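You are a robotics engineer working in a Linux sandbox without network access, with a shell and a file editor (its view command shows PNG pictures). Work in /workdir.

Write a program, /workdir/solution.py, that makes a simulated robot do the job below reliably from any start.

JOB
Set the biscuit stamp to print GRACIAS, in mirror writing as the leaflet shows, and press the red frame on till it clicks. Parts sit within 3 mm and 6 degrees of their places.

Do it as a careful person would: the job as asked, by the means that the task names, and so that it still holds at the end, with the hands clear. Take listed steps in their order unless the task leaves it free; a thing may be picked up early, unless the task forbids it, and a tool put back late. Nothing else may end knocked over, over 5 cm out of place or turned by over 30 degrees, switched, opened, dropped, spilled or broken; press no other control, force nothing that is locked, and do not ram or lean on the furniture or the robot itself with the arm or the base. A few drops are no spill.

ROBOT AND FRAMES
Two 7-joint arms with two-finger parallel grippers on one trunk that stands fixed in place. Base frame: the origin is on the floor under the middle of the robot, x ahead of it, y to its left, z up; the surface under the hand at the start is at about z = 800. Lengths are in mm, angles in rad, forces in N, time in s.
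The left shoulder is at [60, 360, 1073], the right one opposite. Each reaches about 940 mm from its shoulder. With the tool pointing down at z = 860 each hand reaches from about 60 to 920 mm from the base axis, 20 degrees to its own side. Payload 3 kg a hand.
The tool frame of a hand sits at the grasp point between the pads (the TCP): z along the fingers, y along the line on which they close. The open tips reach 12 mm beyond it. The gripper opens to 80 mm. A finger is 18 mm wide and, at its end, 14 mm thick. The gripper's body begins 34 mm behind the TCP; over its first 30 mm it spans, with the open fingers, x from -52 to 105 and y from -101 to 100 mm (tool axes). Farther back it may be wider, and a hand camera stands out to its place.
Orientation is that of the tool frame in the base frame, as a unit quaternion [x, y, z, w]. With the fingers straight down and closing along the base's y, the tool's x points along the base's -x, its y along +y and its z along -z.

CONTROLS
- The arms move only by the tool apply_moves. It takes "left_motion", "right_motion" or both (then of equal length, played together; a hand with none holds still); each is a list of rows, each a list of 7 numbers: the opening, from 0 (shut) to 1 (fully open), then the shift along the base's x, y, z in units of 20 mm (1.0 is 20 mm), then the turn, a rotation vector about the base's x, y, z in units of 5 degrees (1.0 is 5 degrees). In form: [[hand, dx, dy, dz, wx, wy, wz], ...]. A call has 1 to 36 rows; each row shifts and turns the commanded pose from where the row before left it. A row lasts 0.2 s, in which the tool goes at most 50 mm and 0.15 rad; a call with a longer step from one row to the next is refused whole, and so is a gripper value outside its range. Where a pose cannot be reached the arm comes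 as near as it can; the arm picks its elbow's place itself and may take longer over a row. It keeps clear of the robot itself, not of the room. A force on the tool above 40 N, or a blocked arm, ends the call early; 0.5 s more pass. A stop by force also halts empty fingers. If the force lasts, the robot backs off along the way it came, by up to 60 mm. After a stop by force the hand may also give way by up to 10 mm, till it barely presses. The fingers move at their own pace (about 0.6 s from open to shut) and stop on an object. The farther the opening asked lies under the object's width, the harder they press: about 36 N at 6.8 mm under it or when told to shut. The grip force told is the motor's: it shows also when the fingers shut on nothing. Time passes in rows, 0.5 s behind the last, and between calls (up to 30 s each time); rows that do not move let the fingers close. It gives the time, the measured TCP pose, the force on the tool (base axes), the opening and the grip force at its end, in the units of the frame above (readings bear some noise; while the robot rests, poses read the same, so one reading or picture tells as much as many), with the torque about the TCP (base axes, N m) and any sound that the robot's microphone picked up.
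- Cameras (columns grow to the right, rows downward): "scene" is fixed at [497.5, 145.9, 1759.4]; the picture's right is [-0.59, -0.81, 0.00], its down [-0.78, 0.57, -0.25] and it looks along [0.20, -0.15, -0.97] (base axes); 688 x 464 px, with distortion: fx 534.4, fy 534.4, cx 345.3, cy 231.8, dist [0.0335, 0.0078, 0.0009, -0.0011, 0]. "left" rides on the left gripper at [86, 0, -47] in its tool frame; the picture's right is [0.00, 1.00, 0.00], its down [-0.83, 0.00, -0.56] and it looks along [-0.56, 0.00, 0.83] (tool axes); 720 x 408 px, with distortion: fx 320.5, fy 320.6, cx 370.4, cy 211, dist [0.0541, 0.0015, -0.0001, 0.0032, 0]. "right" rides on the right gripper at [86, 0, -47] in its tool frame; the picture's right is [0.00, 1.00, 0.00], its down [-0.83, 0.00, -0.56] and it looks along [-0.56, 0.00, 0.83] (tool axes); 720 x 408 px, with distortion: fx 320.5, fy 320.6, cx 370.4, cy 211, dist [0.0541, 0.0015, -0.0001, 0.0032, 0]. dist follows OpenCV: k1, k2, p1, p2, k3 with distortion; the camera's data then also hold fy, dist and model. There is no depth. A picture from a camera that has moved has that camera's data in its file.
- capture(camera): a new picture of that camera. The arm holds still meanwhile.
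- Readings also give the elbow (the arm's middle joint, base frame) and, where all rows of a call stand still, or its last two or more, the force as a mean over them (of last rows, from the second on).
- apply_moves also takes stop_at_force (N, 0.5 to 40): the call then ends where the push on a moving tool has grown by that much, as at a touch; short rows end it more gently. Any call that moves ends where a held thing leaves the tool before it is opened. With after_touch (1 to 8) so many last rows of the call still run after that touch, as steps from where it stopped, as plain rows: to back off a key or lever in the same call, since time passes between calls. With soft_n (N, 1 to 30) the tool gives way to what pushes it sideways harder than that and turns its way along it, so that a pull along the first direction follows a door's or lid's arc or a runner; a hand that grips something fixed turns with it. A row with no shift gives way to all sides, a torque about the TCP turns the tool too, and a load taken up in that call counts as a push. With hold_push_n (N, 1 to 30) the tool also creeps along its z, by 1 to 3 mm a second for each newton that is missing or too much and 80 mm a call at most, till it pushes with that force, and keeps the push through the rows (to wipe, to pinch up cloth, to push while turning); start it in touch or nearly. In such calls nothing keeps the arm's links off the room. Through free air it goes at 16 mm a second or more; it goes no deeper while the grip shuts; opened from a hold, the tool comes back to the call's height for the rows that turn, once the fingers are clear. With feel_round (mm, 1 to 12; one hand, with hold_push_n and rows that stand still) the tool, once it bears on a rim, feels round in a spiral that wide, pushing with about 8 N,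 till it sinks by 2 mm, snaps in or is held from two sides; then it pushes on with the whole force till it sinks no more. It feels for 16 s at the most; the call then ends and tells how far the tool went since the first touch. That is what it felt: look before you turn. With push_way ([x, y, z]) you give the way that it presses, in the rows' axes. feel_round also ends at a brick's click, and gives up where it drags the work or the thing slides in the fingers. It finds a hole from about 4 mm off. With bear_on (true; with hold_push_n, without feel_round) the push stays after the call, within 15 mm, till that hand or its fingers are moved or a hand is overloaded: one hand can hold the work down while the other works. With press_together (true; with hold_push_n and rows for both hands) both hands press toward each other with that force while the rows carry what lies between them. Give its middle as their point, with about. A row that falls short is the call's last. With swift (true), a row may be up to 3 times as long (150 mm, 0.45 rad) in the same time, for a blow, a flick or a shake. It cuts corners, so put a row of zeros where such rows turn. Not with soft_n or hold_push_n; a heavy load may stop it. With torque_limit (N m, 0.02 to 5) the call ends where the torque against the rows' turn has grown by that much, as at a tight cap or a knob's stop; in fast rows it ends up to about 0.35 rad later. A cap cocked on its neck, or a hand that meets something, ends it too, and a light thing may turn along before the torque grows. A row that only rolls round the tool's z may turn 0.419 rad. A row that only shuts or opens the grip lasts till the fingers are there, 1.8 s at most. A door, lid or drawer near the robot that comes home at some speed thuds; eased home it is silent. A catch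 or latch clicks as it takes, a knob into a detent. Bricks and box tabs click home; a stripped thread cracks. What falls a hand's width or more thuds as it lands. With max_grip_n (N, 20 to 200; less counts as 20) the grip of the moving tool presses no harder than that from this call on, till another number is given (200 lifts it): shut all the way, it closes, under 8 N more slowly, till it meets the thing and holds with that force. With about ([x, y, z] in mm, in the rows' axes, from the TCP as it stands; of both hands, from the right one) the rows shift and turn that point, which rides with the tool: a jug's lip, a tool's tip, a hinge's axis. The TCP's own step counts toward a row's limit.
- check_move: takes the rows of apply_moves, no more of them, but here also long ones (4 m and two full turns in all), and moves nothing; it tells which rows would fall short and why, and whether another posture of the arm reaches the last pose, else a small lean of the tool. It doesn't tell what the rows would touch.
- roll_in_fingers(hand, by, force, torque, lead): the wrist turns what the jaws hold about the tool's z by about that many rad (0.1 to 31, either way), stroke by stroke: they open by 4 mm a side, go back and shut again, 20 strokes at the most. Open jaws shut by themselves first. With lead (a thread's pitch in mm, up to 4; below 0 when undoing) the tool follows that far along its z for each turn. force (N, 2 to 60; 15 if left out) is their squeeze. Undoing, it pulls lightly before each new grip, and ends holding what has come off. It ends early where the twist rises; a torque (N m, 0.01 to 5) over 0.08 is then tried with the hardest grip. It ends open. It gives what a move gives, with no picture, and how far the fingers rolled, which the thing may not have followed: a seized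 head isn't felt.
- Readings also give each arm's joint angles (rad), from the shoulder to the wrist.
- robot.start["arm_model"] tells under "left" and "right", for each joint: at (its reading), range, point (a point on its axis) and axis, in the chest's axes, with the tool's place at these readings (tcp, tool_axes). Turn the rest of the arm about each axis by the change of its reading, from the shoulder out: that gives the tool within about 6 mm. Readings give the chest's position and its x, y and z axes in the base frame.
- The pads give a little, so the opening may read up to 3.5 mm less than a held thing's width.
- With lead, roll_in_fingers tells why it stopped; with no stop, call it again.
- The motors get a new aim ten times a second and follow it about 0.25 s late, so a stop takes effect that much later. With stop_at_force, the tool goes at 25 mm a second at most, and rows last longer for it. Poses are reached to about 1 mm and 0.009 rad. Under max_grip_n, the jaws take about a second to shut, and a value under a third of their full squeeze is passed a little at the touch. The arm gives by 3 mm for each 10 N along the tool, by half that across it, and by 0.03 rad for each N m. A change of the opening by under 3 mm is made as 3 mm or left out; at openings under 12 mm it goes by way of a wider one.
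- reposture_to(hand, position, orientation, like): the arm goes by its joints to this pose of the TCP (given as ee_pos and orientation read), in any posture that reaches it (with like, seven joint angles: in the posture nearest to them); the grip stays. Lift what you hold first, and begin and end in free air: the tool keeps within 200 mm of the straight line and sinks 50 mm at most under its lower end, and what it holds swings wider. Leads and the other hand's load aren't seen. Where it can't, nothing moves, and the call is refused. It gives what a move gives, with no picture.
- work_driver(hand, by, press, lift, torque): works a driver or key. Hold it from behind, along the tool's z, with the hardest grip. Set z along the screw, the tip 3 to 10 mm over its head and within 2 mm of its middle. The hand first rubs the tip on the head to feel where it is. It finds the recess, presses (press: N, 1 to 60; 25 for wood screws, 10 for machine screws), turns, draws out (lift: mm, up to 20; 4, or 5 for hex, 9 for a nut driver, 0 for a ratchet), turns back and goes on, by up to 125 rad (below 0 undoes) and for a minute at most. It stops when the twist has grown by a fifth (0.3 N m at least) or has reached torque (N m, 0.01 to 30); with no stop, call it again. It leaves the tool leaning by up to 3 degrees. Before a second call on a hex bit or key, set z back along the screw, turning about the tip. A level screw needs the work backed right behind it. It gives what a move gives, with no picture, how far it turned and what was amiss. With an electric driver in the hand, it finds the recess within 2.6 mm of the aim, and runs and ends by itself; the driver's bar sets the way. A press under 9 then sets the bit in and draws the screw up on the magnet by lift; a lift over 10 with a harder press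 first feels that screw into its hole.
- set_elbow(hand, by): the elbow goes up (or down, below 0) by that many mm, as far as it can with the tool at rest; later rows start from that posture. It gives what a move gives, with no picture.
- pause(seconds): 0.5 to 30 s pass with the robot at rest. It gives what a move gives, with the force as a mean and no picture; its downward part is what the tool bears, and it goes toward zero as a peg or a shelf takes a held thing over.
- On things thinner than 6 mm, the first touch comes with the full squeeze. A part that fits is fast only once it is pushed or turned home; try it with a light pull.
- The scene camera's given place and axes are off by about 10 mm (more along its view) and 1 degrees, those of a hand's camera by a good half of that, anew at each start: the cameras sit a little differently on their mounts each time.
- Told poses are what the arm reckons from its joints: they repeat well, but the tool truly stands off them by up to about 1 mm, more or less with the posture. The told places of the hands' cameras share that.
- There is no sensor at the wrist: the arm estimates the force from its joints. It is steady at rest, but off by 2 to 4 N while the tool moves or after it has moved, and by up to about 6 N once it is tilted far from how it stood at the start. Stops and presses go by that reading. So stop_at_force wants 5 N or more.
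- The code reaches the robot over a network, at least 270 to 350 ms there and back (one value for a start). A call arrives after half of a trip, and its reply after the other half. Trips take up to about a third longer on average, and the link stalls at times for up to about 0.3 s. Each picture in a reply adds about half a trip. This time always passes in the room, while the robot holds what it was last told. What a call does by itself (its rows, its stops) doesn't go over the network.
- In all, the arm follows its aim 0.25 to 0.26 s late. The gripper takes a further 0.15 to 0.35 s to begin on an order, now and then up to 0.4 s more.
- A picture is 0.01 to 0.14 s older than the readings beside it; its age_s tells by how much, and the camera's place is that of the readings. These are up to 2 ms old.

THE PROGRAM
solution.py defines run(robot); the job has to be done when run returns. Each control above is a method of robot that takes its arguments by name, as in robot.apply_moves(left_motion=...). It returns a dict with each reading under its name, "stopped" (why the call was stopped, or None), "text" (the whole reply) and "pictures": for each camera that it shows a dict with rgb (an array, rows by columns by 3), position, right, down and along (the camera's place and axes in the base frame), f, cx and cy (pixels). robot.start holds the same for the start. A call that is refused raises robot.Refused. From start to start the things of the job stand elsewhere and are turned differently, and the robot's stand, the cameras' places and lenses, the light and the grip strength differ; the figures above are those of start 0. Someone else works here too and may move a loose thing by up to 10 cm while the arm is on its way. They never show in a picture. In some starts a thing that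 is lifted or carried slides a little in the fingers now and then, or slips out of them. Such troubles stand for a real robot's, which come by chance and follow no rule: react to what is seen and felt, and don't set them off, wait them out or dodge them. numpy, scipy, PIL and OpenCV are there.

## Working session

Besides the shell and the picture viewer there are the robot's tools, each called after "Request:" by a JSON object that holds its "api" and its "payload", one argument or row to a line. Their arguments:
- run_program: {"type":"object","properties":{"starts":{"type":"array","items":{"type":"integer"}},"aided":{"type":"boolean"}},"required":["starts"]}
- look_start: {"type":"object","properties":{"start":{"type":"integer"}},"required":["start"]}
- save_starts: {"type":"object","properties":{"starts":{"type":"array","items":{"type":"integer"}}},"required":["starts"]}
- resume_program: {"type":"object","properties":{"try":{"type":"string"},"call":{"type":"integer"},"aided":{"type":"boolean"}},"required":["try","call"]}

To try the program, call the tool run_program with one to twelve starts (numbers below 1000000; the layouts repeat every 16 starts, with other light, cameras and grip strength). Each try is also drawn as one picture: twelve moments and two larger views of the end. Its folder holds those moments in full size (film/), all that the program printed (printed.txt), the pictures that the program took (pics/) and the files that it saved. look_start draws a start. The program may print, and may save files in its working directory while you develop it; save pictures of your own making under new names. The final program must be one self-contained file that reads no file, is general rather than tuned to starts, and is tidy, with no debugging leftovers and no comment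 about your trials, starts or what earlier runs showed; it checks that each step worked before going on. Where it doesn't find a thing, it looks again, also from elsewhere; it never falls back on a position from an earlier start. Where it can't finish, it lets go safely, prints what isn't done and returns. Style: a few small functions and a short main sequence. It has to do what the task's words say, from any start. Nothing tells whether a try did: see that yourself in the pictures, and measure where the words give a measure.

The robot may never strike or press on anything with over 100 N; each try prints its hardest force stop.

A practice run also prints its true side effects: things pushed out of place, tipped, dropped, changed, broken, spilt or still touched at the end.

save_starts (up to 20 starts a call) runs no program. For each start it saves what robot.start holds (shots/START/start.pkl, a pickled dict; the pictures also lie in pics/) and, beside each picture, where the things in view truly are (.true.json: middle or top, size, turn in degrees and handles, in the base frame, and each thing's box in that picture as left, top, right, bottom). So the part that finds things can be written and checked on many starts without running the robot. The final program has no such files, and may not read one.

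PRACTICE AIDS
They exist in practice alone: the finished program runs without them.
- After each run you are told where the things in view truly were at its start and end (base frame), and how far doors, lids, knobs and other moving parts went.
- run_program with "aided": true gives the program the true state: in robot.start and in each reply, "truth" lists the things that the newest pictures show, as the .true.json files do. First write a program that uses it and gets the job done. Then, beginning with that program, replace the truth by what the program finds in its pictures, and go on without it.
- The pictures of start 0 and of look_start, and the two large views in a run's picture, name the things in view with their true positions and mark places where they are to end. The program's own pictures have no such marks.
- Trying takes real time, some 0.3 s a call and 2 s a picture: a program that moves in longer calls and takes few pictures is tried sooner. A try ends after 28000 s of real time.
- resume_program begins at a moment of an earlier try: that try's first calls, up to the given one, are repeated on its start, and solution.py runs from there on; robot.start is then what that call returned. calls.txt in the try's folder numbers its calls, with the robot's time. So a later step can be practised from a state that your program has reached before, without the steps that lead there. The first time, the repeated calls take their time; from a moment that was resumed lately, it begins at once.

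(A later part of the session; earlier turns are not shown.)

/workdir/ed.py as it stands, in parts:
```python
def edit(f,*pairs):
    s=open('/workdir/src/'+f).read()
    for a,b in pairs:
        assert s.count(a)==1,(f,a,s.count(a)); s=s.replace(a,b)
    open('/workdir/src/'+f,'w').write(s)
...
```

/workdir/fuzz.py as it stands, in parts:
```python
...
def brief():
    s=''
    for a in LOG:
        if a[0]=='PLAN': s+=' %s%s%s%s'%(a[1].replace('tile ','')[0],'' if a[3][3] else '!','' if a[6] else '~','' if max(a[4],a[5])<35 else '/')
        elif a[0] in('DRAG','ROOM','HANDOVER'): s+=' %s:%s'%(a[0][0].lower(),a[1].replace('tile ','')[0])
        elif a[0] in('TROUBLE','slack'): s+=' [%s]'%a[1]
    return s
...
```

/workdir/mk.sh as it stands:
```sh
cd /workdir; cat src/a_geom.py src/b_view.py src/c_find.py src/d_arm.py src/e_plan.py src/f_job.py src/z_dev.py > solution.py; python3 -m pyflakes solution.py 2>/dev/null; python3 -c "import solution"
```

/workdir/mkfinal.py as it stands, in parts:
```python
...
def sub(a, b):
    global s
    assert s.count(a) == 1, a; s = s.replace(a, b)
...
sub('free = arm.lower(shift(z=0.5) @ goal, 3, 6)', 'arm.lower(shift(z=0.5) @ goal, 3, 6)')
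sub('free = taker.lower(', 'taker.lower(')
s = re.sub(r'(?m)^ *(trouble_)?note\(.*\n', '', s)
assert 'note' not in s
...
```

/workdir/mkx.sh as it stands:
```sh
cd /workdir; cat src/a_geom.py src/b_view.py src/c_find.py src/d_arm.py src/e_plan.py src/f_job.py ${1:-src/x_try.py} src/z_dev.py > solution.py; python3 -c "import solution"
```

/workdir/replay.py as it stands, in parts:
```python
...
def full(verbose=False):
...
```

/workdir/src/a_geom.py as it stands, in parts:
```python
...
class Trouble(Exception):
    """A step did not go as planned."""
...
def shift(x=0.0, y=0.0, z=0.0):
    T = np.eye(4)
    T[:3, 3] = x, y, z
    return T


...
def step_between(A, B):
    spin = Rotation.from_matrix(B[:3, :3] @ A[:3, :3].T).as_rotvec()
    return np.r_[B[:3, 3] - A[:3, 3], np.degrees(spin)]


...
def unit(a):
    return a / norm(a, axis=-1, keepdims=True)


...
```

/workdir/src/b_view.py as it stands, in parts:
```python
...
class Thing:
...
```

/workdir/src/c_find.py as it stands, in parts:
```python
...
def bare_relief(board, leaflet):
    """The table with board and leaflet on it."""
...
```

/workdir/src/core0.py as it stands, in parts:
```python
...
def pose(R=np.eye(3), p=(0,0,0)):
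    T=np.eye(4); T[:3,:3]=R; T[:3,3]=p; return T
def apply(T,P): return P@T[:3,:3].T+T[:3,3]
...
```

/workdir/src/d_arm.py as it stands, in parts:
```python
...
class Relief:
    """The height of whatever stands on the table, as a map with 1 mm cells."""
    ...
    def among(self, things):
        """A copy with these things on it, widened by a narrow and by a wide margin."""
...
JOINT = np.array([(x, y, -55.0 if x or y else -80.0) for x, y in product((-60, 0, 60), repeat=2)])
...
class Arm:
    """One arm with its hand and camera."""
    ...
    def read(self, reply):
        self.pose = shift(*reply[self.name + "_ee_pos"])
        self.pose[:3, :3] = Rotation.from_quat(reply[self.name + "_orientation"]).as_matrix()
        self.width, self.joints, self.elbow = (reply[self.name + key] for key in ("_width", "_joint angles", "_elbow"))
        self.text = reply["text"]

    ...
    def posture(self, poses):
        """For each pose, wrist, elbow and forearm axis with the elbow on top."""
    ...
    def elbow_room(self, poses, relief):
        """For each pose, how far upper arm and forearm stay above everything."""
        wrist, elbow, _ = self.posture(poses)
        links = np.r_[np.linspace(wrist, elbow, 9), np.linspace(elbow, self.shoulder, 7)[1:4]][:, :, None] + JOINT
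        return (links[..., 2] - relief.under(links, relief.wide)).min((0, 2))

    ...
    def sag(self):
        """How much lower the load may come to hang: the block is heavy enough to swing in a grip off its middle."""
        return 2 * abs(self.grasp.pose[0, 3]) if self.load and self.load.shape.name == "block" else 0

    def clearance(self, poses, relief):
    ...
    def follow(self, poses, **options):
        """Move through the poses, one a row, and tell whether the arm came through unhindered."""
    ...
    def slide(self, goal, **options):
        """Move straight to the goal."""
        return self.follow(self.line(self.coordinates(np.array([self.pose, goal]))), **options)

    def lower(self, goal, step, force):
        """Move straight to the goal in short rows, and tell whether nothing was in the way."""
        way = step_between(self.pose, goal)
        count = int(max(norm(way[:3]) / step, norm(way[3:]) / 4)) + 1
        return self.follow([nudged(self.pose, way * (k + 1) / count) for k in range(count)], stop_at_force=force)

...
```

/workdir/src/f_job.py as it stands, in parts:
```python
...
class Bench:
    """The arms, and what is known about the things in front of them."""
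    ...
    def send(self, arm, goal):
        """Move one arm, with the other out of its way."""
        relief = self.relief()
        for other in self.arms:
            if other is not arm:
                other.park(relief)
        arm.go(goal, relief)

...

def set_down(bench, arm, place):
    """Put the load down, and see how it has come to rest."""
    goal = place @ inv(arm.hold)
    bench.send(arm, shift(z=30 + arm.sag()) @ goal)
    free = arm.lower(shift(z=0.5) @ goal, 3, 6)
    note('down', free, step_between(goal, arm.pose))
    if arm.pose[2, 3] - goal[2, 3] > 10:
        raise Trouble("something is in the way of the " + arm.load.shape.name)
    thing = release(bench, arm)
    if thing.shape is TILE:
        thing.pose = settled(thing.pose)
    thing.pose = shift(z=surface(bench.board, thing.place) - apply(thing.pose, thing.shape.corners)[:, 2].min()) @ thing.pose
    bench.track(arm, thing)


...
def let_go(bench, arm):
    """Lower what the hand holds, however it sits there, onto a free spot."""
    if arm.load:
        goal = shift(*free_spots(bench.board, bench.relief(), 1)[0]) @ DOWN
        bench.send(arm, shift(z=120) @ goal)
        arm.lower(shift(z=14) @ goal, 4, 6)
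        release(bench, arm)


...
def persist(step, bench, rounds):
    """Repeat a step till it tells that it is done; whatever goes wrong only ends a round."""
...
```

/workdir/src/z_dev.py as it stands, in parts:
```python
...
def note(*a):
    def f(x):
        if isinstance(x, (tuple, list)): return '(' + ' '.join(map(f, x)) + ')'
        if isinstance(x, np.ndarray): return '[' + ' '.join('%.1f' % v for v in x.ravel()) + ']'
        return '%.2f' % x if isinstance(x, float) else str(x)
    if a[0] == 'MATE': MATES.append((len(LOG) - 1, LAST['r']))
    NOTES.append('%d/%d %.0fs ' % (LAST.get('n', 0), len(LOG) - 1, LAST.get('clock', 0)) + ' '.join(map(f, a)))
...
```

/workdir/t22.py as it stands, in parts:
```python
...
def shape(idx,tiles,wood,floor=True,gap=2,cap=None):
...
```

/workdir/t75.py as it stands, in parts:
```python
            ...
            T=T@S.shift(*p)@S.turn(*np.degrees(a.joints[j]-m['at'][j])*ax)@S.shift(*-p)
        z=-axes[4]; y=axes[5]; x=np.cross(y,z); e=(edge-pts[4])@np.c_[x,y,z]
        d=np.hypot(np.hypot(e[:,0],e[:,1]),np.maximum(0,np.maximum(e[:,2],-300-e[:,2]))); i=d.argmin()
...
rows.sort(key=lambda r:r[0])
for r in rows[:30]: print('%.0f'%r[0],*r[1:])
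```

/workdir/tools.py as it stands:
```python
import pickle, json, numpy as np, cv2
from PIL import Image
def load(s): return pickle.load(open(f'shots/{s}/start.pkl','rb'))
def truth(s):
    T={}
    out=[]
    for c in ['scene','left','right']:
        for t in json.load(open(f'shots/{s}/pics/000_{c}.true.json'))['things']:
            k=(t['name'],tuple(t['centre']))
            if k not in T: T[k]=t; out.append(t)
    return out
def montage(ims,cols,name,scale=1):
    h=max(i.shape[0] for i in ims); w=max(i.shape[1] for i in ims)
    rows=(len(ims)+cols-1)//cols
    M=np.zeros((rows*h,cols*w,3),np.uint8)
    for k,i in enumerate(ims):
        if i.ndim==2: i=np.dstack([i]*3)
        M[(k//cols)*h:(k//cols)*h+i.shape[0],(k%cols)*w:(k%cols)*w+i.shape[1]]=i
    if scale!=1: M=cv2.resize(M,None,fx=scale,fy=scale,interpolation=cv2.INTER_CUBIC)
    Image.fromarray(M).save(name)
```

```bash
cd /workdir && export OMP_NUM_THREADS=1 OPENBLAS_NUM_THREADS=1; sed -i 's/z=-axes\[4\]; y=axes\[5\]; x=np.cross(y,z)/z=axes[4]*np.sign(axes[4]@(pts[4]-pts[3])); y=axes[5]*np.sign(axes[5]@np.cross((0,0,1),z)); x=np.cross(y,z)/' t75.py; sed -i 's/rows\[:30\]/rows[:36]/' t75.py; python3 t75.py
```

```text
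131 [126.  10.  37.] 041_start317 34 right 0.49 False [ 458. -171.  959.]
132 [127. -17.  28.] 033_start205 16 right 0.69 False [ 460. -169.  960.]
134 [129. -24.  26.] 041_start333 16 right 0.77 False [ 459. -172.  959.]
134 [129. -27.  25.] 035_start221 16 right 0.77 False [ 461. -170.  960.]
137 [127.  50. -22.] 041_start317 31 right 0.02 False [ 495. -140.  918.]
138 [127.  54. -22.] 033_start205 13 right -0.01 False [ 497. -141.  917.]
140 [129.  53. -20.] 041_start333 13 right -0.03 False [ 495. -140.  918.]
141 [129.  58. -21.] 035_start221 13 right -0.03 False [ 497. -141.  918.]
141 [131.  52. -24.] 041_start317 13 right -0.01 False [ 498. -139.  918.]
142 [  67. -125.   12.] 041_start326 14 left -0.68 True [440. 312. 964.]
144 [  80. -120.  -31.] 034_start215 69 left -0.74 False [563. 230. 925.]
148 [138. -55. -31.] 035_start231 14 left -0.1 False [540. 205. 918.]
149 [139. -55. -32.] 034_start215 14 left -0.1 False [540. 204. 917.]
150 [ 30. 147. -33.] 041_start327 52 right -0.77 True [584.  70. 970.]
154 [ 39. 149. -27.] 035_start231 51 right -0.75 False [585.  84. 984.]
154 [141. -61. -33.] 041_start327 14 left -0.16 False [541. 203. 917.]
154 [149.  38. -73.] 033_start205 39 right 0.3 False [488. -86. 866.]
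160 [130.  93. -37.] 034_start215 71 left 1.17 False [564. 293. 917.]
160 [  85. -135.  -44.] 034_start215 456 left -0.69 False [563. 229. 924.]
160 [  87. -135.  -44.] 034_start215 312 left -0.67 False [564. 230. 924.]
161 [  85. -137.  -44.] 034_start215 275 left -0.7 False [565. 228. 924.]
161 [  80. -140.  -42.] 034_start215 205 left -0.74 False [564. 229. 924.]
162 [ 118.  111. -123.] 034_start209 42 right -0.04 False [456. 241. 875.]
163 [152.  59. -69.] 041_start333 38 right 0.08 False [487. -86. 867.]
163 [  80. -143.  -43.] 034_start215 349 left -0.75 False [563. 229. 924.]
163 [154.  55. -12.] 035_start231 16 left 0.52 False [539. 206. 965.]
166 [153. -65. -82.] 035_start231 37 left -0.14 False [590. 252. 874.]
166 [  86. -142.  -46.] 034_start215 419 left -0.73 False [566. 230. 925.]
167 [  71. -151.  -57.] 034_start214 33 left -0.74 True [474. 316. 867.]
167 [157.  57. -13.] 041_start327 16 left 0.52 False [541. 206. 964.]
167 [152. -69. -81.] 041_start327 38 left -0.17 False [589. 251. 873.]
167 [157.  58. -13.] 034_start215 16 left 0.52 False [540. 204. 964.]
168 [  63. -155.  -60.] 041_start326 38 left -0.78 False [474. 318. 863.]
172 [ 157.  -71. -102.] 035_start219 40 left 0.33 False [493. -46. 882.]
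172 [145. -93. -80.] 041_start333 37 left -0.01 False [494. -43. 877.]
174 [172.  23.  12.] 034_start215 61 left 0.3 False [ 557.  222. 1011.]
```

```bash
cd /workdir && export OMP_NUM_THREADS=1 OPENBLAS_NUM_THREADS=1; sed -n '/^def bare_relief/,/^def /p' src/c_find.py; cat fuzz.py; cat replay.py | head -40
```

```text
def bare_relief(board, leaflet):
    """The table with board and leaflet on it."""
    relief = Relief()
    relief.add(apply(board.pose, BOARD.corners))
    for y in range(-163, 163, 4):
        relief.add(apply(leaflet.pose, corners([((-211, y, 0), (211, y + 4, 0))])))
    relief.add(apply(leaflet.pose, corners([((-211, 163, 0), (211, 163, -90))])))
    return relief


def find_relief(views, board, leaflet, things):
# planner-only dry runs on random layouts:  fuzz.py [-v] [-b] seed|a-b ...
from replay import *
import sys,re
S=full(); G=pickle.load(open('grounds.pkl','rb')); START=pickle.load(open('shots/100/start.pkl','rb'))
V="-v" in sys.argv; PIC='-p' in sys.argv
class R: start=START
def drop(shape,x,y,yaw,board,rest=np.eye(4)):
    base=board.pose@S.shift(x,y)@S.turn(z=yaw); pts=S.apply(rest,shape.hull); c=pts.mean(0); best=None
    for p,r in sorted(S.product(range(-12,13,1),range(-28,29,2)),key=lambda a:abs(a[0])+abs(a[1])) if shape is not S.TILE else [(0,0)]:
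        T=base@S.turn(r,p)@S.shift(*-c); P=S.apply(T,pts); lift=(S.surface(board,P)-P[:,2]).max()
        if best is None or lift<best[0]-0.05: best=lift,S.shift(z=lift)@T@rest
    return best[1]
def layout(seed):
    g=np.random.default_rng(seed); rev=g.random()<.45; U=g.uniform
    b=S.Bench(R()); x,y=(U(590,730),U(-20,110)) if rev else (U(620,760),U(-150,20))
    b.board=S.Thing(S.BOARD,S.shift(x,y,812)@S.turn(z=90 if rev else -90)); h,lf=G[g.integers(len(G))]; b.leaflet=S.Thing(S.LEAFLET,b.board.pose@lf)
    cells=S.grid(*(lo+np.arange(n) for lo,n in zip(S.Relief.CORNER,S.Relief.SIZE)),0)[...,:2]; Ti=S.inv(b.board.pose); q=(cells@Ti[:2,:2].T+Ti[:2,3]).round().astype(int)
    b.ground=S.Relief(h[(q[...,0]+700).clip(0,1399),(q[...,1]+500).clip(0,999)])
    for l,p in (('P',(190,-20)),('E',(-135,60)),('U',(-190,-25))): b.loose.append(S.Thing(S.TILE,b.board.pose@S.shift(*p),l))
    def put(shape,xs,ys,yaws,letter=None,rests=(np.eye(4),)):
        r=b.relief()
        while 1:
            T=drop(shape,U(*xs),U(*ys),U(*yaws),b.board,rests[g.integers(len(rests))]); P=S.apply(T,shape.hull)
            if (r.under(P,r.narrow)>S.surface(b.board,P)+(14 if shape is not S.TILE else 2)).any() or S.norm(T[:2,3])>925: continue
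            if shape is S.TILE and np.ptp(S.surface(b.board,P))>0: continue
            b.loose.append(S.Thing(shape,T,letter)); return b.loose[-1]
    b.block=put(S.BLOCK,(-80,80),(-190,-100),(-90,90)) if seed//100%2==0 and seed>19 or g.random()<.3 else put(S.BLOCK,(-8,8),(56,64),(-15,15) if g.random()<.3 else (0,0))
    b.frame=put(S.FRAME,(-200,240),(-190,-60),(0,180))
    for l in 'GRACIAS': put(S.TILE,(-215,300),(-110,160),(0,360),l,[np.eye(4)]*30+S.RESTS[1:5])
    return b,rev
def follow(self,poses,**o):
    P=np.array(poses); sl=self.slack(P).min()
    if sl<-10: LOG.append(('slack',round(sl)))
    self.pose=poses[-1]; self.text='snap'; LOG.append(('rows',len(poses))); return True
def lower(self,goal,step,force):
    if (step,force)==(1.5,6) and not self.load: self.pose=S.shift(z=5)@goal; return False
    if step==1 and force>20: self.text='snap'; return False
    self.pose=goal; return True
def grip(self,o): self.opening=o; self.width=o
_seize=S.Arm.seize
def seize(self,thing,grasp):
    self.grip=lambda o:None; self.width=grasp.width; self.opening=0; _seize(self,thing,grasp); del self.grip
def track(self,arm,thing):
    if arm.load: arm.load.pose=arm.pose@arm.hold
    class v: pose=arm.pose@arm.eye
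    return v
def mate(bench,arm,place,entry,spread):
    bench.send(arm,S.shift(z=entry+34)@place@S.inv(arm.hold)); arm.pose=place@S.inv(arm.hold)
def survey(self):
    for a in self.arms: a.rise(); a.opening=0 if a.load else 80; a.park(self.relief())
S.Arm.follow,S.Arm.lower,S.Arm.grip,S.Arm.seize,S.Bench.track,S.mate,S.Bench.survey=follow,lower,grip,seize,track,mate,survey
S.Arm.unwind=S.Arm.look=S.Arm.measure_load=S.Bench.inspect=lambda *a:None; S.holds=lambda *a:True; S.print=lambda *a:None
def tn(t):
    LOG.append(('TROUBLE',str(t)))
    if not isinstance(t,S.Trouble): raise t
S.trouble_note=tn; S.note=lambda *a:LOG.append(a)
def brief():
    s=''
    for a in LOG:
        if a[0]=='PLAN': s+=' %s%s%s%s'%(a[1].replace('tile ','')[0],'' if a[3][3] else '!','' if a[6] else '~','' if max(a[4],a[5])<35 else '/')
        elif a[0] in('DRAG','ROOM','HANDOVER'): s+=' %s:%s'%(a[0][0].lower(),a[1].replace('tile ','')[0])
        elif a[0] in('TROUBLE','slack'): s+=' [%s]'%a[1]
    return s
if __name__=='__main__':
  ims=[]
  for a in [a for a in sys.argv[1:] if a[0]!='-']:
    lo,_,hi=a.partition('-')
    for seed in range(int(lo),int(hi or lo)+1):
        t0=time.time(); LOG=[]; b,rev=layout(seed); p=b.block.place.round(); yaw=np.degrees(np.arctan2(*b.block.pose[1::-1,0]))
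        S.persist(S.assemble,b,2); ok=b.clicked
        print(seed,'ok  ' if ok else 'FAIL','rev' if rev else '   ','%d,%d blk %d,%d,%d'%(*b.board.place[:2],*p[:2],yaw),brief(),'%ds'%(time.time()-t0),flush=True)
        if V:
            for l in LOG:
                if l[0] not in('rows','at','width','down'): print('    ',*l)
        if PIC: ims.append(cv2.putText(cv2.resize(topview(S,b)[:600,100:820],(420,350),interpolation=cv2.INTER_AREA),str(seed),(5,20),0,.7,(255,255,255),2))
  if PIC:
    while len(ims)%3: ims.append(ims[0]*0)
    cv2.imwrite('v/%s.png'%('b' if '-2' in sys.argv else 'a'),np.concatenate([np.concatenate(ims[i:i+3],1) for i in range(0,len(ims),3)]))
# offline replay of logged surveys
from off import *
import off, re
def full(verbose=False):
    S=lib('a_geom b_view c_find d_arm e_plan f_job')
    def f(x):
        if isinstance(x,(tuple,list)): return '('+' '.join(map(f,x))+')'
        if isinstance(x,np.ndarray): return '['+' '.join('%.1f'%v for v in x.ravel())+']'
        return '%.2f'%x if isinstance(x,float) else str(x)
    S.note=(lambda *a:print(' '.join(map(f,a)))) if verbose else (lambda *a:None)
    S.kind=lambda t:'tile '+(t.letter or '?') if t.shape is S.TILE else t.shape.name
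    return S
def data(run):
    if run not in off._D: off._D[run]=pickle.load(open(f'runs/{run}/log.pkl','rb'))
    return off._D[run]
def surveys(run): return [k for k,l in enumerate(data(run)['log']) if l['cam']=='scene']
def tour_at(S,run,k0,fresh=False):
    """bench and the views of the tour that begins with picture k0"""
    D=data(run)
    class R:
        start=D['start'] if 'left' in D['start'].get('pictures',{}) else pickle.load(open('shots/%s/start.pkl'%run.split('start')[1],'rb'))
        def capture(s,camera): return dict(pictures={camera:s.pic})
    r=R(); b=S.Bench(r); A={a.name:a for a in b.arms}; views=[]; T={}
    for c in [b.scene]+[a.camera for a in b.arms]:
        if not fresh: c.mount,c.cast=cams(D['log'][k0]['st'],c.name)
    new=int(run[:3])>28
    for l in D['log'][k0:k0+11+2*new]:
        r.pic=dict(l['pic']); r.pic['rgb']=cv2.imdecode(r.pic['rgb'],1)
        if l['cam']=='scene':
            views.append(b.scene.look())
            for a in b.arms: a.read(l['r']); a.mask(views[0])
        else: A[l['cam']].read(l['r']); views.append(A[l['cam']].look())
        views[-1].raw=r.pic['rgb']
        for t in l['truth'] or []: T[(t['name'],tuple(np.round(np.array(t['centre'])/5)))]=t
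    for a in b.arms: a.pose=S.shift(620,480*a.side,1130)@S.turn(z=-90*a.side)@S.DOWN; a.width=80
    b.truth=list(T.values()); b.views=views; b.tour=lambda *a:list(views); S.look_round=lambda *a:[S.copy(views[0])]
    return b
def bench_at(S,run,k0):
    b=tour_at(S,run,k0); b.survey(); return b
def topview(S,b,name='v/a.png',extra=()):
```

```bash
cd /workdir && export OMP_NUM_THREADS=1 OPENBLAS_NUM_THREADS=1; cp -r src src_v8; python3 - <<'E'
from ed import *
edit('d_arm.py',
('''        """For each pose, how far upper arm and forearm stay above everything."""
        wrist, elbow, _ = self.posture(poses)
        links = np.r_[np.linspace(wrist, elbow, 9), np.linspace(elbow, self.shoulder, 7)[1:4]][:, :, None] + JOINT
''','''        """For each pose, how far upper arm and forearm stay above everything. The forearm bulges inward at the wrist."""
        wrist, elbow, forearm = self.posture(poses)
        bulge = wrist - 90 * self.side * unit(np.cross(forearm, poses[:, :3, 2]))
        links = np.r_[[bulge], np.linspace(wrist, elbow, 9), np.linspace(elbow, self.shoulder, 7)[1:4]][:, :, None] + JOINT
'''),
('''        return 2 * abs(self.grasp.pose[0, 3]) if self.load and self.load.shape.name == "block" else 0
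''','''        off = abs(self.grasp.pose[0, 3]) if self.load and self.load.shape.name == "block" else 0
        return 70 + off if off > 15 else 0
'''))
edit('f_job.py',
('''def set_down(bench, arm, place):
''','''def tip_down(arm, place):
    """Lay down a block that has swung in the fingers and stands on one end: draw the hand round that end."""
    goal, foot = place @ inv(arm.hold), apply(place, (-95 * np.sign(arm.grasp.pose[0, 3]), 0, -39))
    out, height = goal[:3, 3] - foot, arm.pose[2, 3] - foot[2]
    radius = max(norm(out), height)
    angles = np.linspace(*np.arcsin(np.array([height, out[2]]) / radius), 24)[:, None]
    arc = radius * (1.15 * np.cos(angles) * unit(out * (1, 1, 0)) + np.sin(angles) * (0, 0, 1))
    arc = [shift(*point - arc[-1] + (0, 0, 0.5)) @ goal for point in arc]
    arm.follow([shift(z=8) @ arm.pose])
    arm.slide(shift(z=8) @ arc[0])
    free = arm.follow(arc, stop_at_force=15)
    note('TIP', free, height, step_between(goal, arm.pose))


def set_down(bench, arm, place):
'''),
('''    if arm.pose[2, 3] - goal[2, 3] > 10:
        raise Trouble("something is in the way of the " + arm.load.shape.name)
''','''    if arm.pose[2, 3] - goal[2, 3] > 10 and arm.sag():
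        tip_down(arm, place)
    if arm.pose[2, 3] - goal[2, 3] > 10:
        raise Trouble("something is in the way of the " + arm.load.shape.name)
'''),
('bench.send(arm, shift(z=120) @ goal)','bench.send(arm, shift(z=120 + arm.sag()) @ goal)'))
s=open('mkfinal.py').read().replace("sub('free = taker.lower(', 'taker.lower(')","sub('free = taker.lower(', 'taker.lower(')\nsub('free = arm.follow(arc', 'arm.follow(arc')")
open('mkfinal.py','w').write(s)
E
cat > t76.py <<'E'
from replay import *
import glob
S=full(); rows=[]
for f in sorted(glob.glob('runs/03[3-5]*/log.pkl')+glob.glob('runs/041*/log.pkl')):
    D=pickle.load(open(f,'rb'))
    class R: start=D['start']
    arms={n:S.Arm(R,n) for n in ('left','right')}; rel=None
    for k,l in enumerate(D['log']):
        if l['cam']=='scene' or not l['st']['fixed'] or not l['r']: continue
        if rel is None: rel=S.bare_relief(S.Thing(S.BOARD,l['st']['fixed'][0]),S.Thing(S.LEAFLET,l['st']['fixed'][1])).among([])
        a=arms[l['cam']]; a.read(l['r'])
        rows.append((a.elbow_room(a.pose[None],rel)[0],a.elbow_room((S.shift(z=-45)@a.pose)[None],rel)[0],f[5:17],k,a.name,round(a.joints[4],2),'leant' in l['r']['text'],a.pose[:3,3].round()))
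rows.sort(key=lambda r:r[0])
for r in rows[:40]: print('%.0f %.0f'%r[:2],*r[2:])
E
python3 t76.py
```

```text
-33 -69 034_start215 205 left -0.74 False [564. 229. 924.]
-32 -69 034_start215 456 left -0.69 False [563. 229. 924.]
-32 -69 034_start215 349 left -0.75 False [563. 229. 924.]
-31 -61 041_start327 52 right -0.77 True [584.  70. 970.]
-31 -68 034_start215 69 left -0.74 False [563. 230. 925.]
-29 -66 034_start215 275 left -0.7 False [565. 228. 924.]
-29 -69 034_start215 312 left -0.67 False [564. 230. 924.]
-28 -65 034_start215 419 left -0.73 False [566. 230. 925.]
-21 -53 041_start326 38 left -0.78 False [474. 318. 863.]
-20 -57 035_start231 51 right -0.75 False [585.  84. 984.]
-16 -51 034_start214 33 left -0.74 True [474. 316. 867.]
-8 -40 035_start236 52 right -0.8 False [ 517. -119.  884.]
-0 -23 041_start326 68 right -0.93 False [493.  84. 980.]
3 -35 041_start326 14 left -0.68 True [440. 312. 964.]
4 -18 034_start214 40 right -1.02 False [501.  77. 968.]
10 1 033_start203 42 left -0.27 False [791.  86. 899.]
12 2 033_start203 43 left -0.27 False [790.  87. 899.]
12 -26 041_start333 49 right -0.57 False [552.  46. 945.]
12 -25 035_start236 50 right -0.63 False [ 501. -115.  890.]
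13 3 033_start203 48 left 0.07 False [791.  65. 900.]
13 3 033_start203 47 left 0.07 False [790.  64. 900.]
13 3 033_start203 49 left 0.07 False [790.  64. 899.]
14 4 033_start203 45 left 0.09 False [791.  65. 900.]
14 -31 034_start209 42 right -0.04 False [456. 241. 875.]
14 4 033_start203 46 left 0.08 False [791.  66. 901.]
15 4 035_start231 35 left 0.63 False [750.  90. 877.]
16 6 041_start331 49 left 0.07 False [790.  63. 898.]
16 6 035_start219 65 left 0.07 False [789.  65. 898.]
16 6 041_start331 50 left 0.07 False [790.  65. 898.]
16 6 035_start219 64 left 0.08 False [788.  65. 900.]
17 6 035_start219 18 left -0.0 False [790. 130. 868.]
17 6 033_start203 18 left -0.19 False [790. 129. 868.]
17 8 033_start203 39 left -0.27 False [791. 108. 899.]
18 7 041_start331 18 left 0.14 False [791. 130. 868.]
18 7 041_start327 36 left 0.63 False [750.  90. 877.]
18 -27 034_start209 30 right -0.68 False [454.  25. 882.]
18 9 035_start219 59 left -0.14 False [789. 108. 899.]
19 9 033_start203 40 left -0.26 False [791. 111. 901.]
20 10 041_start331 43 left -0.09 False [790. 108. 898.]
20 10 041_start331 42 left -0.08 False [791. 108. 899.]
```

```bash
cd /workdir && export OMP_NUM_THREADS=1 OPENBLAS_NUM_THREADS=1; nproc; cat t73.py; ls runs | grep "^03[3-5]\|^041" | tr '\n' ' '; ls *.pkl; sed -n 1,30p off.py | cut -c1-200; sh mk.sh; echo "041_start317 154.8" >> resume.txt; sed -n 76,92p runs/041_start317/calls.txt
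```

```text
1
# cache the first survey of logged runs, for dry runs of the planner on the real layouts
from replay import *
import sys,os
S=full()
for run in sys.argv[1:]:
    if os.path.exists('things/b_%s.pkl'%run): continue
    b=bench_at(S,run,0); off._D.clear()
    import zlib
    pickle.dump(dict(ground=zlib.compress(b.ground.heights.astype(np.float32).tobytes()),board=b.board.pose,leaflet=b.leaflet.pose,loose=[(t.shape.name,t.pose,t.letter) for t in b.loose]),open('things/b_%s.pkl'%run,'wb'))
    print(run,''.join(t.letter or '?' for t in b.tiles()),flush=True)
033_start202 033_start203 033_start205 033_start206 033_start208 033_start211 033_start213 034_start207 034_start209 034_start210 034_start214 034_start215 034_start216 034_start220 035_start212 035_start217 035_start219 035_start221 035_start231 035_start236 041_start317 041_start326 041_start327 041_start331 041_start333 c215.pkl
grounds.pkl
inhand.pkl
letters.pkl
lf_cases.pkl
m1.pkl
things.pkl
# offline harness
import pickle, glob, types, numpy as np, cv2, time
from tools import montage, truth
np.set_printoptions(suppress=True,precision=2,linewidth=200)
def lib(parts='a_geom b_view c_find d_arm'):
    S=types.ModuleType('S')
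    for p in parts.split(): exec(compile(open(f'/workdir/src/{p}.py').read(),p+'.py','exec'),S.__dict__)
    return S
SURV={0:'009',3:'009',**{n:'012' for n in (1,4,5,6,7,8,10,11,12,13,14)}}
def survey(S,n):
    D=pickle.load(open(f'runs/{SURV[n]}_start{n}/log.pkl','rb'))
    class R:
        start=D['start']
        def capture(s,camera): return dict(s.r,pictures={camera:s.pic})
    r=R(); arms={k:S.Arm(r,k) for k in('left','right')}; scene=S.Camera(r,'scene'); views=[]; T={}
    for l in D['log']:
        r.pic=l['pic']; r.r=l['r']
        if l['cam']=='scene': views.append(S.View(scene,r.pic))
        else: arms[l['cam']].read(l['r']); views.append(arms[l['cam']].look())
        for t in l['truth']: T[(t['name'],tuple(np.round(np.array(t['centre'])/5)))]=t
    return views,[arms['left'].camera,arms['right'].camera,scene],list(T.values()),arms
def overlay(S,v,things,sc=3,pad=12,crop=True,col=(255,0,255)):
    im=cv2.resize(v.image,None,fx=sc,fy=sc,interpolation=cv2.INTER_CUBIC).clip(0,255).astype(np.uint8); U=[]
    for t in things:
        P=S.apply(t.pose,t.shape.points); u=v.project(P); U.append(u); u=u[~t.hides(P,v.pose[:3,3])]
        for p in u:
            if abs(p).max()<5000: cv2.circle(im,tuple(np.round((p+.5)*sc-.5).astype(int)),1 if sc>3 else 0,col,-1)
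    if not crop: return im
    u=np.concatenate(U); lo=np.maximum(u.min(0)-pad,0); hi=np.maximum(u.max(0)+pad,lo+5)
    return im[int(lo[1]*sc):int(hi[1]*sc),int(lo[0]*sc):int(hi[0]*sc)]
76 253.1 s capture
77 258.5 s apply_moves
78 258.7 s capture
79 264.7 s apply_moves
80 268.7 s reposture_to
81 285.1 s apply_moves
82 285.4 s capture
83 287.4 s apply_moves
84 289.9 s apply_moves
85 291.9 s apply_moves
86 294.6 s apply_moves
87 299.5 s apply_moves
88 300.8 s reposture_to
89 304.2 s apply_moves
90 306.3 s apply_moves
91 309.9 s apply_moves
92 310.2 s capture
```

Request:
{"api": "resume_program", "payload": {
  "try": "041_start317",
  "call": 44
}}

```text
start 317: the program ran to its end; ended at 715 s after 261 calls; force stops 0; side effects: none; picture: runs/042_start317/film.png
truly, at the start (base frame, mm): stamp block middle [813.0, 38.0, 819.0], turned -90.0 degrees; letter g tile middle [603.0, 177.0, 824.0], turned -23.0 degrees; letter r tile middle [733.0, -158.0, 824.0], turned 163.0 degrees; letter a tile middle [658.0, 96.0, 824.0], turned 62.0 degrees; letter c tile middle [776.0, -154.0, 824.0], turned -55.0 degrees; letter i tile middle [648.0, 261.0, 812.0], turned 28.0 degrees; letter a tile middle [485.0, -146.0, 809.0], turned 105.0 degrees; letter s tile middle [544.0, 197.0, 824.0], turned 60.0 degrees; stamp frame middle [807.0, 252.0, 810.0], turned -93.0 degrees; letter p tile middle [660.0, 210.0, 824.0], turned -88.0 degrees; dough ball middle [603.0, 305.0, 820.0]; letter e tile middle [580.0, -115.0, 824.0], turned 89.0 degrees; small green board middle [640.0, 20.0, 806.0], turned 90.0 degrees; stamp leaflet middle [375.0, 10.0, 933.0], turned 90.0 degrees; weighing scale middle [462.0, -400.0, 858.0], turned -90.0 degrees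; letter u tile middle [665.0, -170.0, 824.0], turned 92.0 degrees
truly, at the end (base frame, mm): stamp block middle [622.0, 0.0, 831.0], turned -60.0 degrees; letter g tile middle [589.0, 57.0, 854.0], turned 120.0 degrees; letter r tile middle [599.0, 38.0, 854.0], turned 120.0 degrees; letter a tile middle [611.0, 19.0, 854.0], turned 119.0 degrees; letter c tile middle [622.0, 0.0, 854.0], turned 120.0 degrees; letter i tile middle [633.0, -19.0, 854.0], turned 120.0 degrees; letter a tile middle [643.0, -38.0, 854.0], turned 119.0 degrees; letter s tile middle [655.0, -57.0, 854.0], turned 120.0 degrees; stamp frame middle [622.0, 0.0, 848.0], turned -60.0 degrees; dough ball middle [616.0, 515.0, 818.0]; dough ball middle [572.0, 465.0, 819.0]; weighing scale middle [462.0, -400.0, 858.0], turned -90.0 degrees; dough ball middle [551.0, 541.0, 820.0]; dough ball middle [597.0, 383.0, 820.0]; wooden biscuit press middle [735.0, -455.0, 843.0], turned -90.0 degrees; dough ball middle [495.0, 485.0, 819.0]
truly, parts that move: scale tare key slides from 0 (shut) to 2 (open) mm: -0 at the start, -0 to -0 on the way, -0 at the end
Done: the word is set and the frame has clicked on.
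```

```bash
cd /workdir; cut -c1-160 runs/042_start317/notes.txt | grep -v "spot\|load\|MATE" | head -50
```

```text
32/12 223s survey block 0.63 [-29.4 -193.8 26.4 -0.3 -0.3 0.1]
32/12 223s survey frame 0.81 [232.2 -166.9 -12.3 -0.1 -0.5 176.5]
32/12 223s CLOSER [-166.0 150.0 2.8]
43/16 277s SURVEY IPSGECAUR? ()
43/16 277s PLAN block right (35 57 4.00 False) 20.06 20.07 True
45/17 292s track block 0.83 [0.1 0.6 0.0 0.1 -0.1 -0.2] 0.27
47/17 298s at True [0.2 -0.2 -0.3 -0.0 0.0 -0.3]
48/17 299s width 34.90 35
51/17 309s down False [-0.2 -0.1 129.7 0.2 0.1 0.1]
54/17 324s TIP False 173.06 [-0.2 1.6 7.9 -0.1 0.2 -0.0]
57/18 327s track block 0.84 [0.4 -0.7 -0.0 -0.1 -0.1 -0.0] 0.29
57/18 327s PLAN tile G right (22 34 0.00 True) 0.00 0.29 True
59/19 333s track tile G 0.74 [-0.8 0.3 -0.0 -0.0 -0.0 -0.7] 0.02
61/19 338s at True [-0.3 0.2 -0.1 -0.0 -0.1 -0.3]
62/19 339s width 21.10 22
65/20 346s track block 0.81 [-0.8 0.5 -0.0 -0.1 -0.1 0.0] 0.36
72/21 357s track block 0.77 [-0.0 -0.3 -0.0 -0.1 -0.1 0.0] 0.47
72/21 357s PLAN tile R right (22 34 0.00 True) 0.00 0.47 True
74/22 360s track tile R 0.56 [-0.5 1.0 -0.0 0.0 0.0 0.7] 0.03
76/22 365s at True [0.3 -0.1 -0.5 -0.0 -0.0 0.1]
77/22 366s width 21.10 22
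80/23 370s track block 0.83 [0.3 0.2 -0.0 -0.0 -0.1 0.1] 0.52
86/24 379s track block 0.83 [0.0 0.1 -0.0 -0.0 -0.0 -0.1] 0.55
92/25 387s track block 0.87 [-0.2 -0.1 -0.0 0.0 -0.0 0.0] 0.52
98/26 395s track block 0.87 [0.1 0.3 -0.0 0.1 0.0 -0.0] 0.47
105/27 406s track block 0.82 [-0.1 -0.2 0.0 0.1 0.0 0.0] 0.37
105/27 406s PLAN tile A right (22 34 0.00 True) 0.00 0.37 True
107/28 410s track tile A 0.77 [-0.2 1.0 0.0 -0.0 0.0 -0.0] 0.03
109/28 414s at True [0.3 -0.2 0.5 0.1 0.1 0.1]
110/28 416s width 21.10 22
113/29 420s track block 0.81 [0.2 0.0 -0.0 -0.0 -0.0 -0.0] 0.41
119/30 429s track block 0.86 [0.2 -0.1 -0.0 0.0 -0.0 -0.0] 0.41
126/31 440s track block 0.82 [0.0 0.1 -0.0 0.1 0.0 -0.0] 0.34
126/31 440s PLAN tile C right (22 34 0.00 True) 0.00 0.34 True
129/32 449s track tile C 0.85 [-0.4 0.4 -0.0 -0.0 0.0 -0.2] 0.01
131/32 453s at True [-0.2 -0.4 0.3 -0.2 -0.3 0.4]
132/32 455s width 21.10 22
135/33 462s track block 0.83 [0.3 0.1 -0.0 0.1 0.0 0.2] 0.27
142/34 473s track block 0.82 [-0.1 0.0 0.0 0.2 0.1 -0.1] 0.04
142/34 473s PLAN tile I left (18 30 0.87 False) 11.00 0.00 False
146/35 484s track tile I 0.61 [0.7 -1.8 0.0 -0.0 -0.0 -0.6] 0.02
148/35 489s at True [-0.1 -0.3 -0.3 -0.3 0.1 0.0]
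149/35 491s width 17.40 18
152/35 498s down True [0.2 0.0 1.0 0.2 -0.0 -0.2]
155/36 501s track tile I 0.69 [-1.5 0.8 -0.0 0.0 -0.0 -0.8] 0.01
155/36 501s PLAN tile I left (22 34 0.00 True) 0.01 0.04 True
158/37 507s track tile I 0.71 [0.2 -0.1 -0.0 -0.0 0.0 0.9] 0.03
160/37 511s at True [-0.3 -0.1 -0.8 -0.2 -0.0 -0.2]
161/37 513s width 21.10 22
164/38 518s track block 0.75 [0.1 -1.4 -0.0 0.0 -0.0 0.0] 0.03
```

View /workdir/runs/042_start317/film.png

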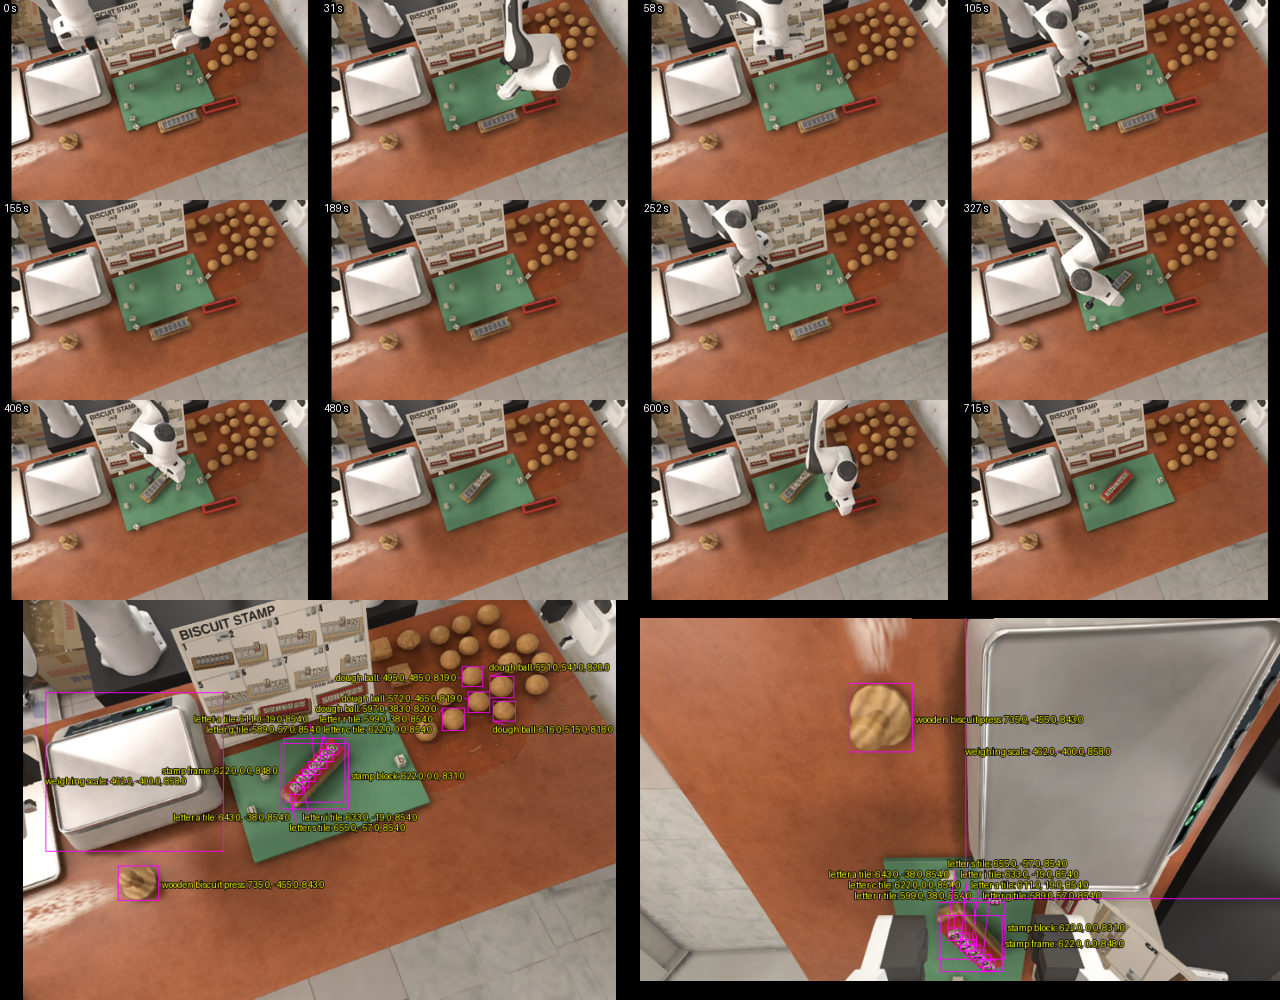

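```bash
cd /workdir && export OMP_NUM_THREADS=1 OPENBLAS_NUM_THREADS=1; python3 - <<'E'
from ed import *
edit('f_job.py',('''    if arm.pose[2, 3] - goal[2, 3] > 10:
        raise Trouble("something is in the way of the " + arm.load.shape.name)
''','''    if arm.pose[2, 3] - goal[2, 3] > (20 if arm.sag() else 10):
        raise Trouble("something is in the way of the " + arm.load.shape.name)
'''))
E
time python3 t73.py 034_start209 034_start214 035_start231 035_start236 041_start326 041_start327 041_start331 041_start333
cat > t77.py <<'E'
# planner-only dry runs on cached real layouts
import sys
from fuzz import *
import fuzz, zlib, glob
from collections import Counter
for f in sorted(glob.glob('things/b_*.pkl')):
    if sys.argv[1:] and not any(a in f for a in sys.argv[1:] if a[0]!='-') and any(a[0]!='-' for a in sys.argv[1:]): continue
    d=pickle.load(open(f,'rb')); fuzz.LOG=[]; t0=time.time()
    b=S.Bench(R()); b.board=S.Thing(S.BOARD,d['board']); b.leaflet=S.Thing(S.LEAFLET,d['leaflet'])
    b.ground=S.Relief(np.frombuffer(zlib.decompress(d['ground']),np.float32).reshape(S.Relief.SIZE))
    lack=list((Counter('GRACIAS')-Counter(l for _,_,l in d['loose'])).elements())
    for n,T,l in d['loose']:
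        t=S.Thing(dict(tile=S.TILE,block=S.BLOCK,frame=S.FRAME)[n],T,(l or lack.pop()) if n=='tile' and (l or lack) else None); b.loose.append(t)
        if n!='tile': setattr(b,n,t)
    S.persist(S.assemble,b,2)
    print(f[9:-4],'ok  ' if b.clicked else 'FAIL',brief(),'%ds'%(time.time()-t0),flush=True)
    if V:
        for l in fuzz.LOG:
            if l[0] not in('rows','at','width','down'): print('    ',*l)
E
time python3 t77.py
```

```text
034_start209 SAIRPGACUE
034_start214 SIAPAGREUC
035_start231 GIPRUCSEA?
035_start236 SAGIPRAUCE
041_start326 AIPRUAGEC?
041_start327 GCPISRUEA?
041_start331 IAPAERSUC?
041_start333 IGPSAERUC?
034_start209 ok    G R A~ A C I A S~ S f 4s
034_start214 ok    G R A C I d:A A S~ S~/ S f 8s
035_start231 ok    G R A C!~ C I A!~ A~ A~/ A S f!~ f 9s
035_start236 ok    G R~ R A C~ C I d:A A!~ A S f 8s
041_start326 ok    G R A C I d:A A S~ S~/ S f!~ f 8s
041_start327 ok    G R A C!~ C I A!~ A~ A~/ A S f!~ f 8s
041_start331 ok    b G!~ G~/ G R A d:C C I A S f 8s
041_start333 ok    b G R A C I~ I d:A A~ A~/ A S f 8s
real	4m5.053s
user	4m5.661s
sys	0m3.507s

real	1m6.851s
user	1m4.360s
sys	0m1.696s
```

```bash
cd /workdir && export OMP_NUM_THREADS=1 OPENBLAS_NUM_THREADS=1; mv src src_new; cp -r src_v8 src; python3 t77.py; rm -r src; mv src_new src; python3 t77.py -v 041_start326 041_start327 | cut -c1-200; cut -c1-140 runs/041_start326/notes.txt | grep "PLAN\|DRAG\|TROUBLE"
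```

```text
034_start209 ok    G R A~ A C I A S~ S f 4s
034_start214 ok    G R A C I d:A A S~ S~/ S f 7s
035_start231 ok    G R A C!~ C I A!~ A~ A~/ A S f!~ f 8s
035_start236 ok    G R~ R A C~ C I d:A A~/ A S f 8s
041_start326 ok    G R A C I d:A A S~ S~/ S f!~ f 8s
041_start327 ok    G R A C!~ C I A!~ A~ A~/ A S f!~ f 8s
041_start331 ok    b G!~ G~/ G R A d:C C I A S f 7s
041_start333 ok    b G R A C I~ I d:A A~ A~/ A S f 6s
041_start326 ok    G R A C I d:A A S~ S~/ S f!~ f 8s
     PLAN tile G right (22, 34, 0.0, True) 0.0 0.2245884473882711 True
     PLAN tile R left (22, 34, 0.0, True) 10.000000000000028 10.146642850892079 True
     PLAN tile A left (22, 34, 0.0, True) 10.000000000000028 10.146642850892079 True
     PLAN tile C right (22, 34, 0.0, True) 10.000000000000028 9.85626305820142 True
     PLAN tile I left (22, 34, 0.0, True) 9.999999999999972 10.146642850892079 True
     DRAG tile A right 0 [  0.21   0.79  14.98 -38.64  10.35  75.  ] [42.43 42.43 -0.07]
     touch False [0. 0. 0. 0. 0. 0.]
     dragged [42.43 42.43 -2.07  0.    0.    0.  ] []
     PLAN tile A left (22, 34, 0.0, True) 8.537736562175269e-07 0.2245884473882711 True
     PLAN tile S left (26, 38, 0.8, True) 19.999999999999943 0.0 False
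     PLAN tile S left (22, 34, 0.0, True) 30.000000000000057 39.99999999999994 False
     PLAN tile S right (22, 34, 0.0, True) 9.999999999999972 9.856263058201392 True
     PLAN frame left (8.5, 20.5, 1.0, False) 0.21155977585760866 0.2573059535445168 False
     PLAN frame right (44, 56, 0.35555555555555557, True) 9.937461504545809 9.856263058201392 True
     PRESS 30 True [0. 0. 0. 0. 0. 0.]
041_start327 ok    G R A C!~ C I A!~ A~ A~/ A S f!~ f 9s
     PLAN tile G left (22, 34, 0.0, True) 9.999999999999972 10.033850648054454 True
     PLAN tile R right (22, 34, 0.0, True) 8.537736562175269e-07 0.47998193148768564 True
     PLAN tile A right (22, 34, 0.0, True) 1.478779324770585e-06 0.47998193148768564 True
     PLAN tile C left (18, 30, np.float64(1.7515625), False) 23.935012765250576 20.0 False
     PLAN tile C right (22, 34, 0.0, True) 0.0 0.47998193148768564 True
     PLAN tile I left (22, 34, 0.0, True) 10.000000000000028 10.03385064805451 True
     PLAN tile A left (26, 36, np.float64(1.175), False) 10.000000000000028 10.000000000000028 False
     PLAN tile A left (23.5, 35.5, 0.0, True) 0.0 0.0 False
     PLAN tile A left (22, 34, 0.0, True) 30.00000000000003 39.99999999999994 False
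     PLAN tile A left (22, 34, 0.0, True) 9.999999999999972 10.033850648054454 True
     PLAN tile S left (22, 34, 0.0, True) 0.0 0.47998193148768564 True
     PLAN frame right (44, 56, 0.0, False) 14.62885272087297 20.064403463184476 False
     PLAN frame right (44, 56, 0.0, True) 0.20430701125150108 0.47998193148768564 True
     PRESS 30 True [0. 0. 0. 0. 0. 0.]
41/16 125s PLAN tile G right (22 34 0.00 True) 0.00 0.22 True
57/19 163s PLAN tile R left (22 34 0.00 True) 10.00 9.97 True
73/22 195s PLAN tile A left (22 34 0.00 True) 10.00 9.71 True
88/25 228s PLAN tile C right (22 34 0.00 True) 0.00 0.32 True
104/28 262s PLAN tile I left (22 34 0.00 True) 10.00 10.04 True
120/31 295s DRAG tile A right 0 [0.2 0.8 15.0 -38.6 10.4 75.0] [42.4 42.4 -0.0]
129/33 320s PLAN tile A left (22 34 0.00 True) 0.03 0.23 True
153/37 363s PLAN tile ? left (26 38 0.00 True) 20.00 0.00 False
165/39 387s PLAN tile ? right (23.50 35.50 0.00 True) 0.02 0.00 False
179/41 417s PLAN tile ? left (22 34 0.00 True) 40.00 30.00 False
191/43 448s PLAN tile S right (22 34 0.00 True) 0.02 0.29 True
215/48 494s PLAN frame left (8.50 20.50 1.00 False) 0.22 0.22 False
228/50 523s PLAN frame right (44 56 0.36 True) 10.00 10.04 True
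231/51 532s TROUBLE the frame is not where it was
263/65 635s PLAN frame right (44 56 0.36 True) 0.08 0.83 True
```

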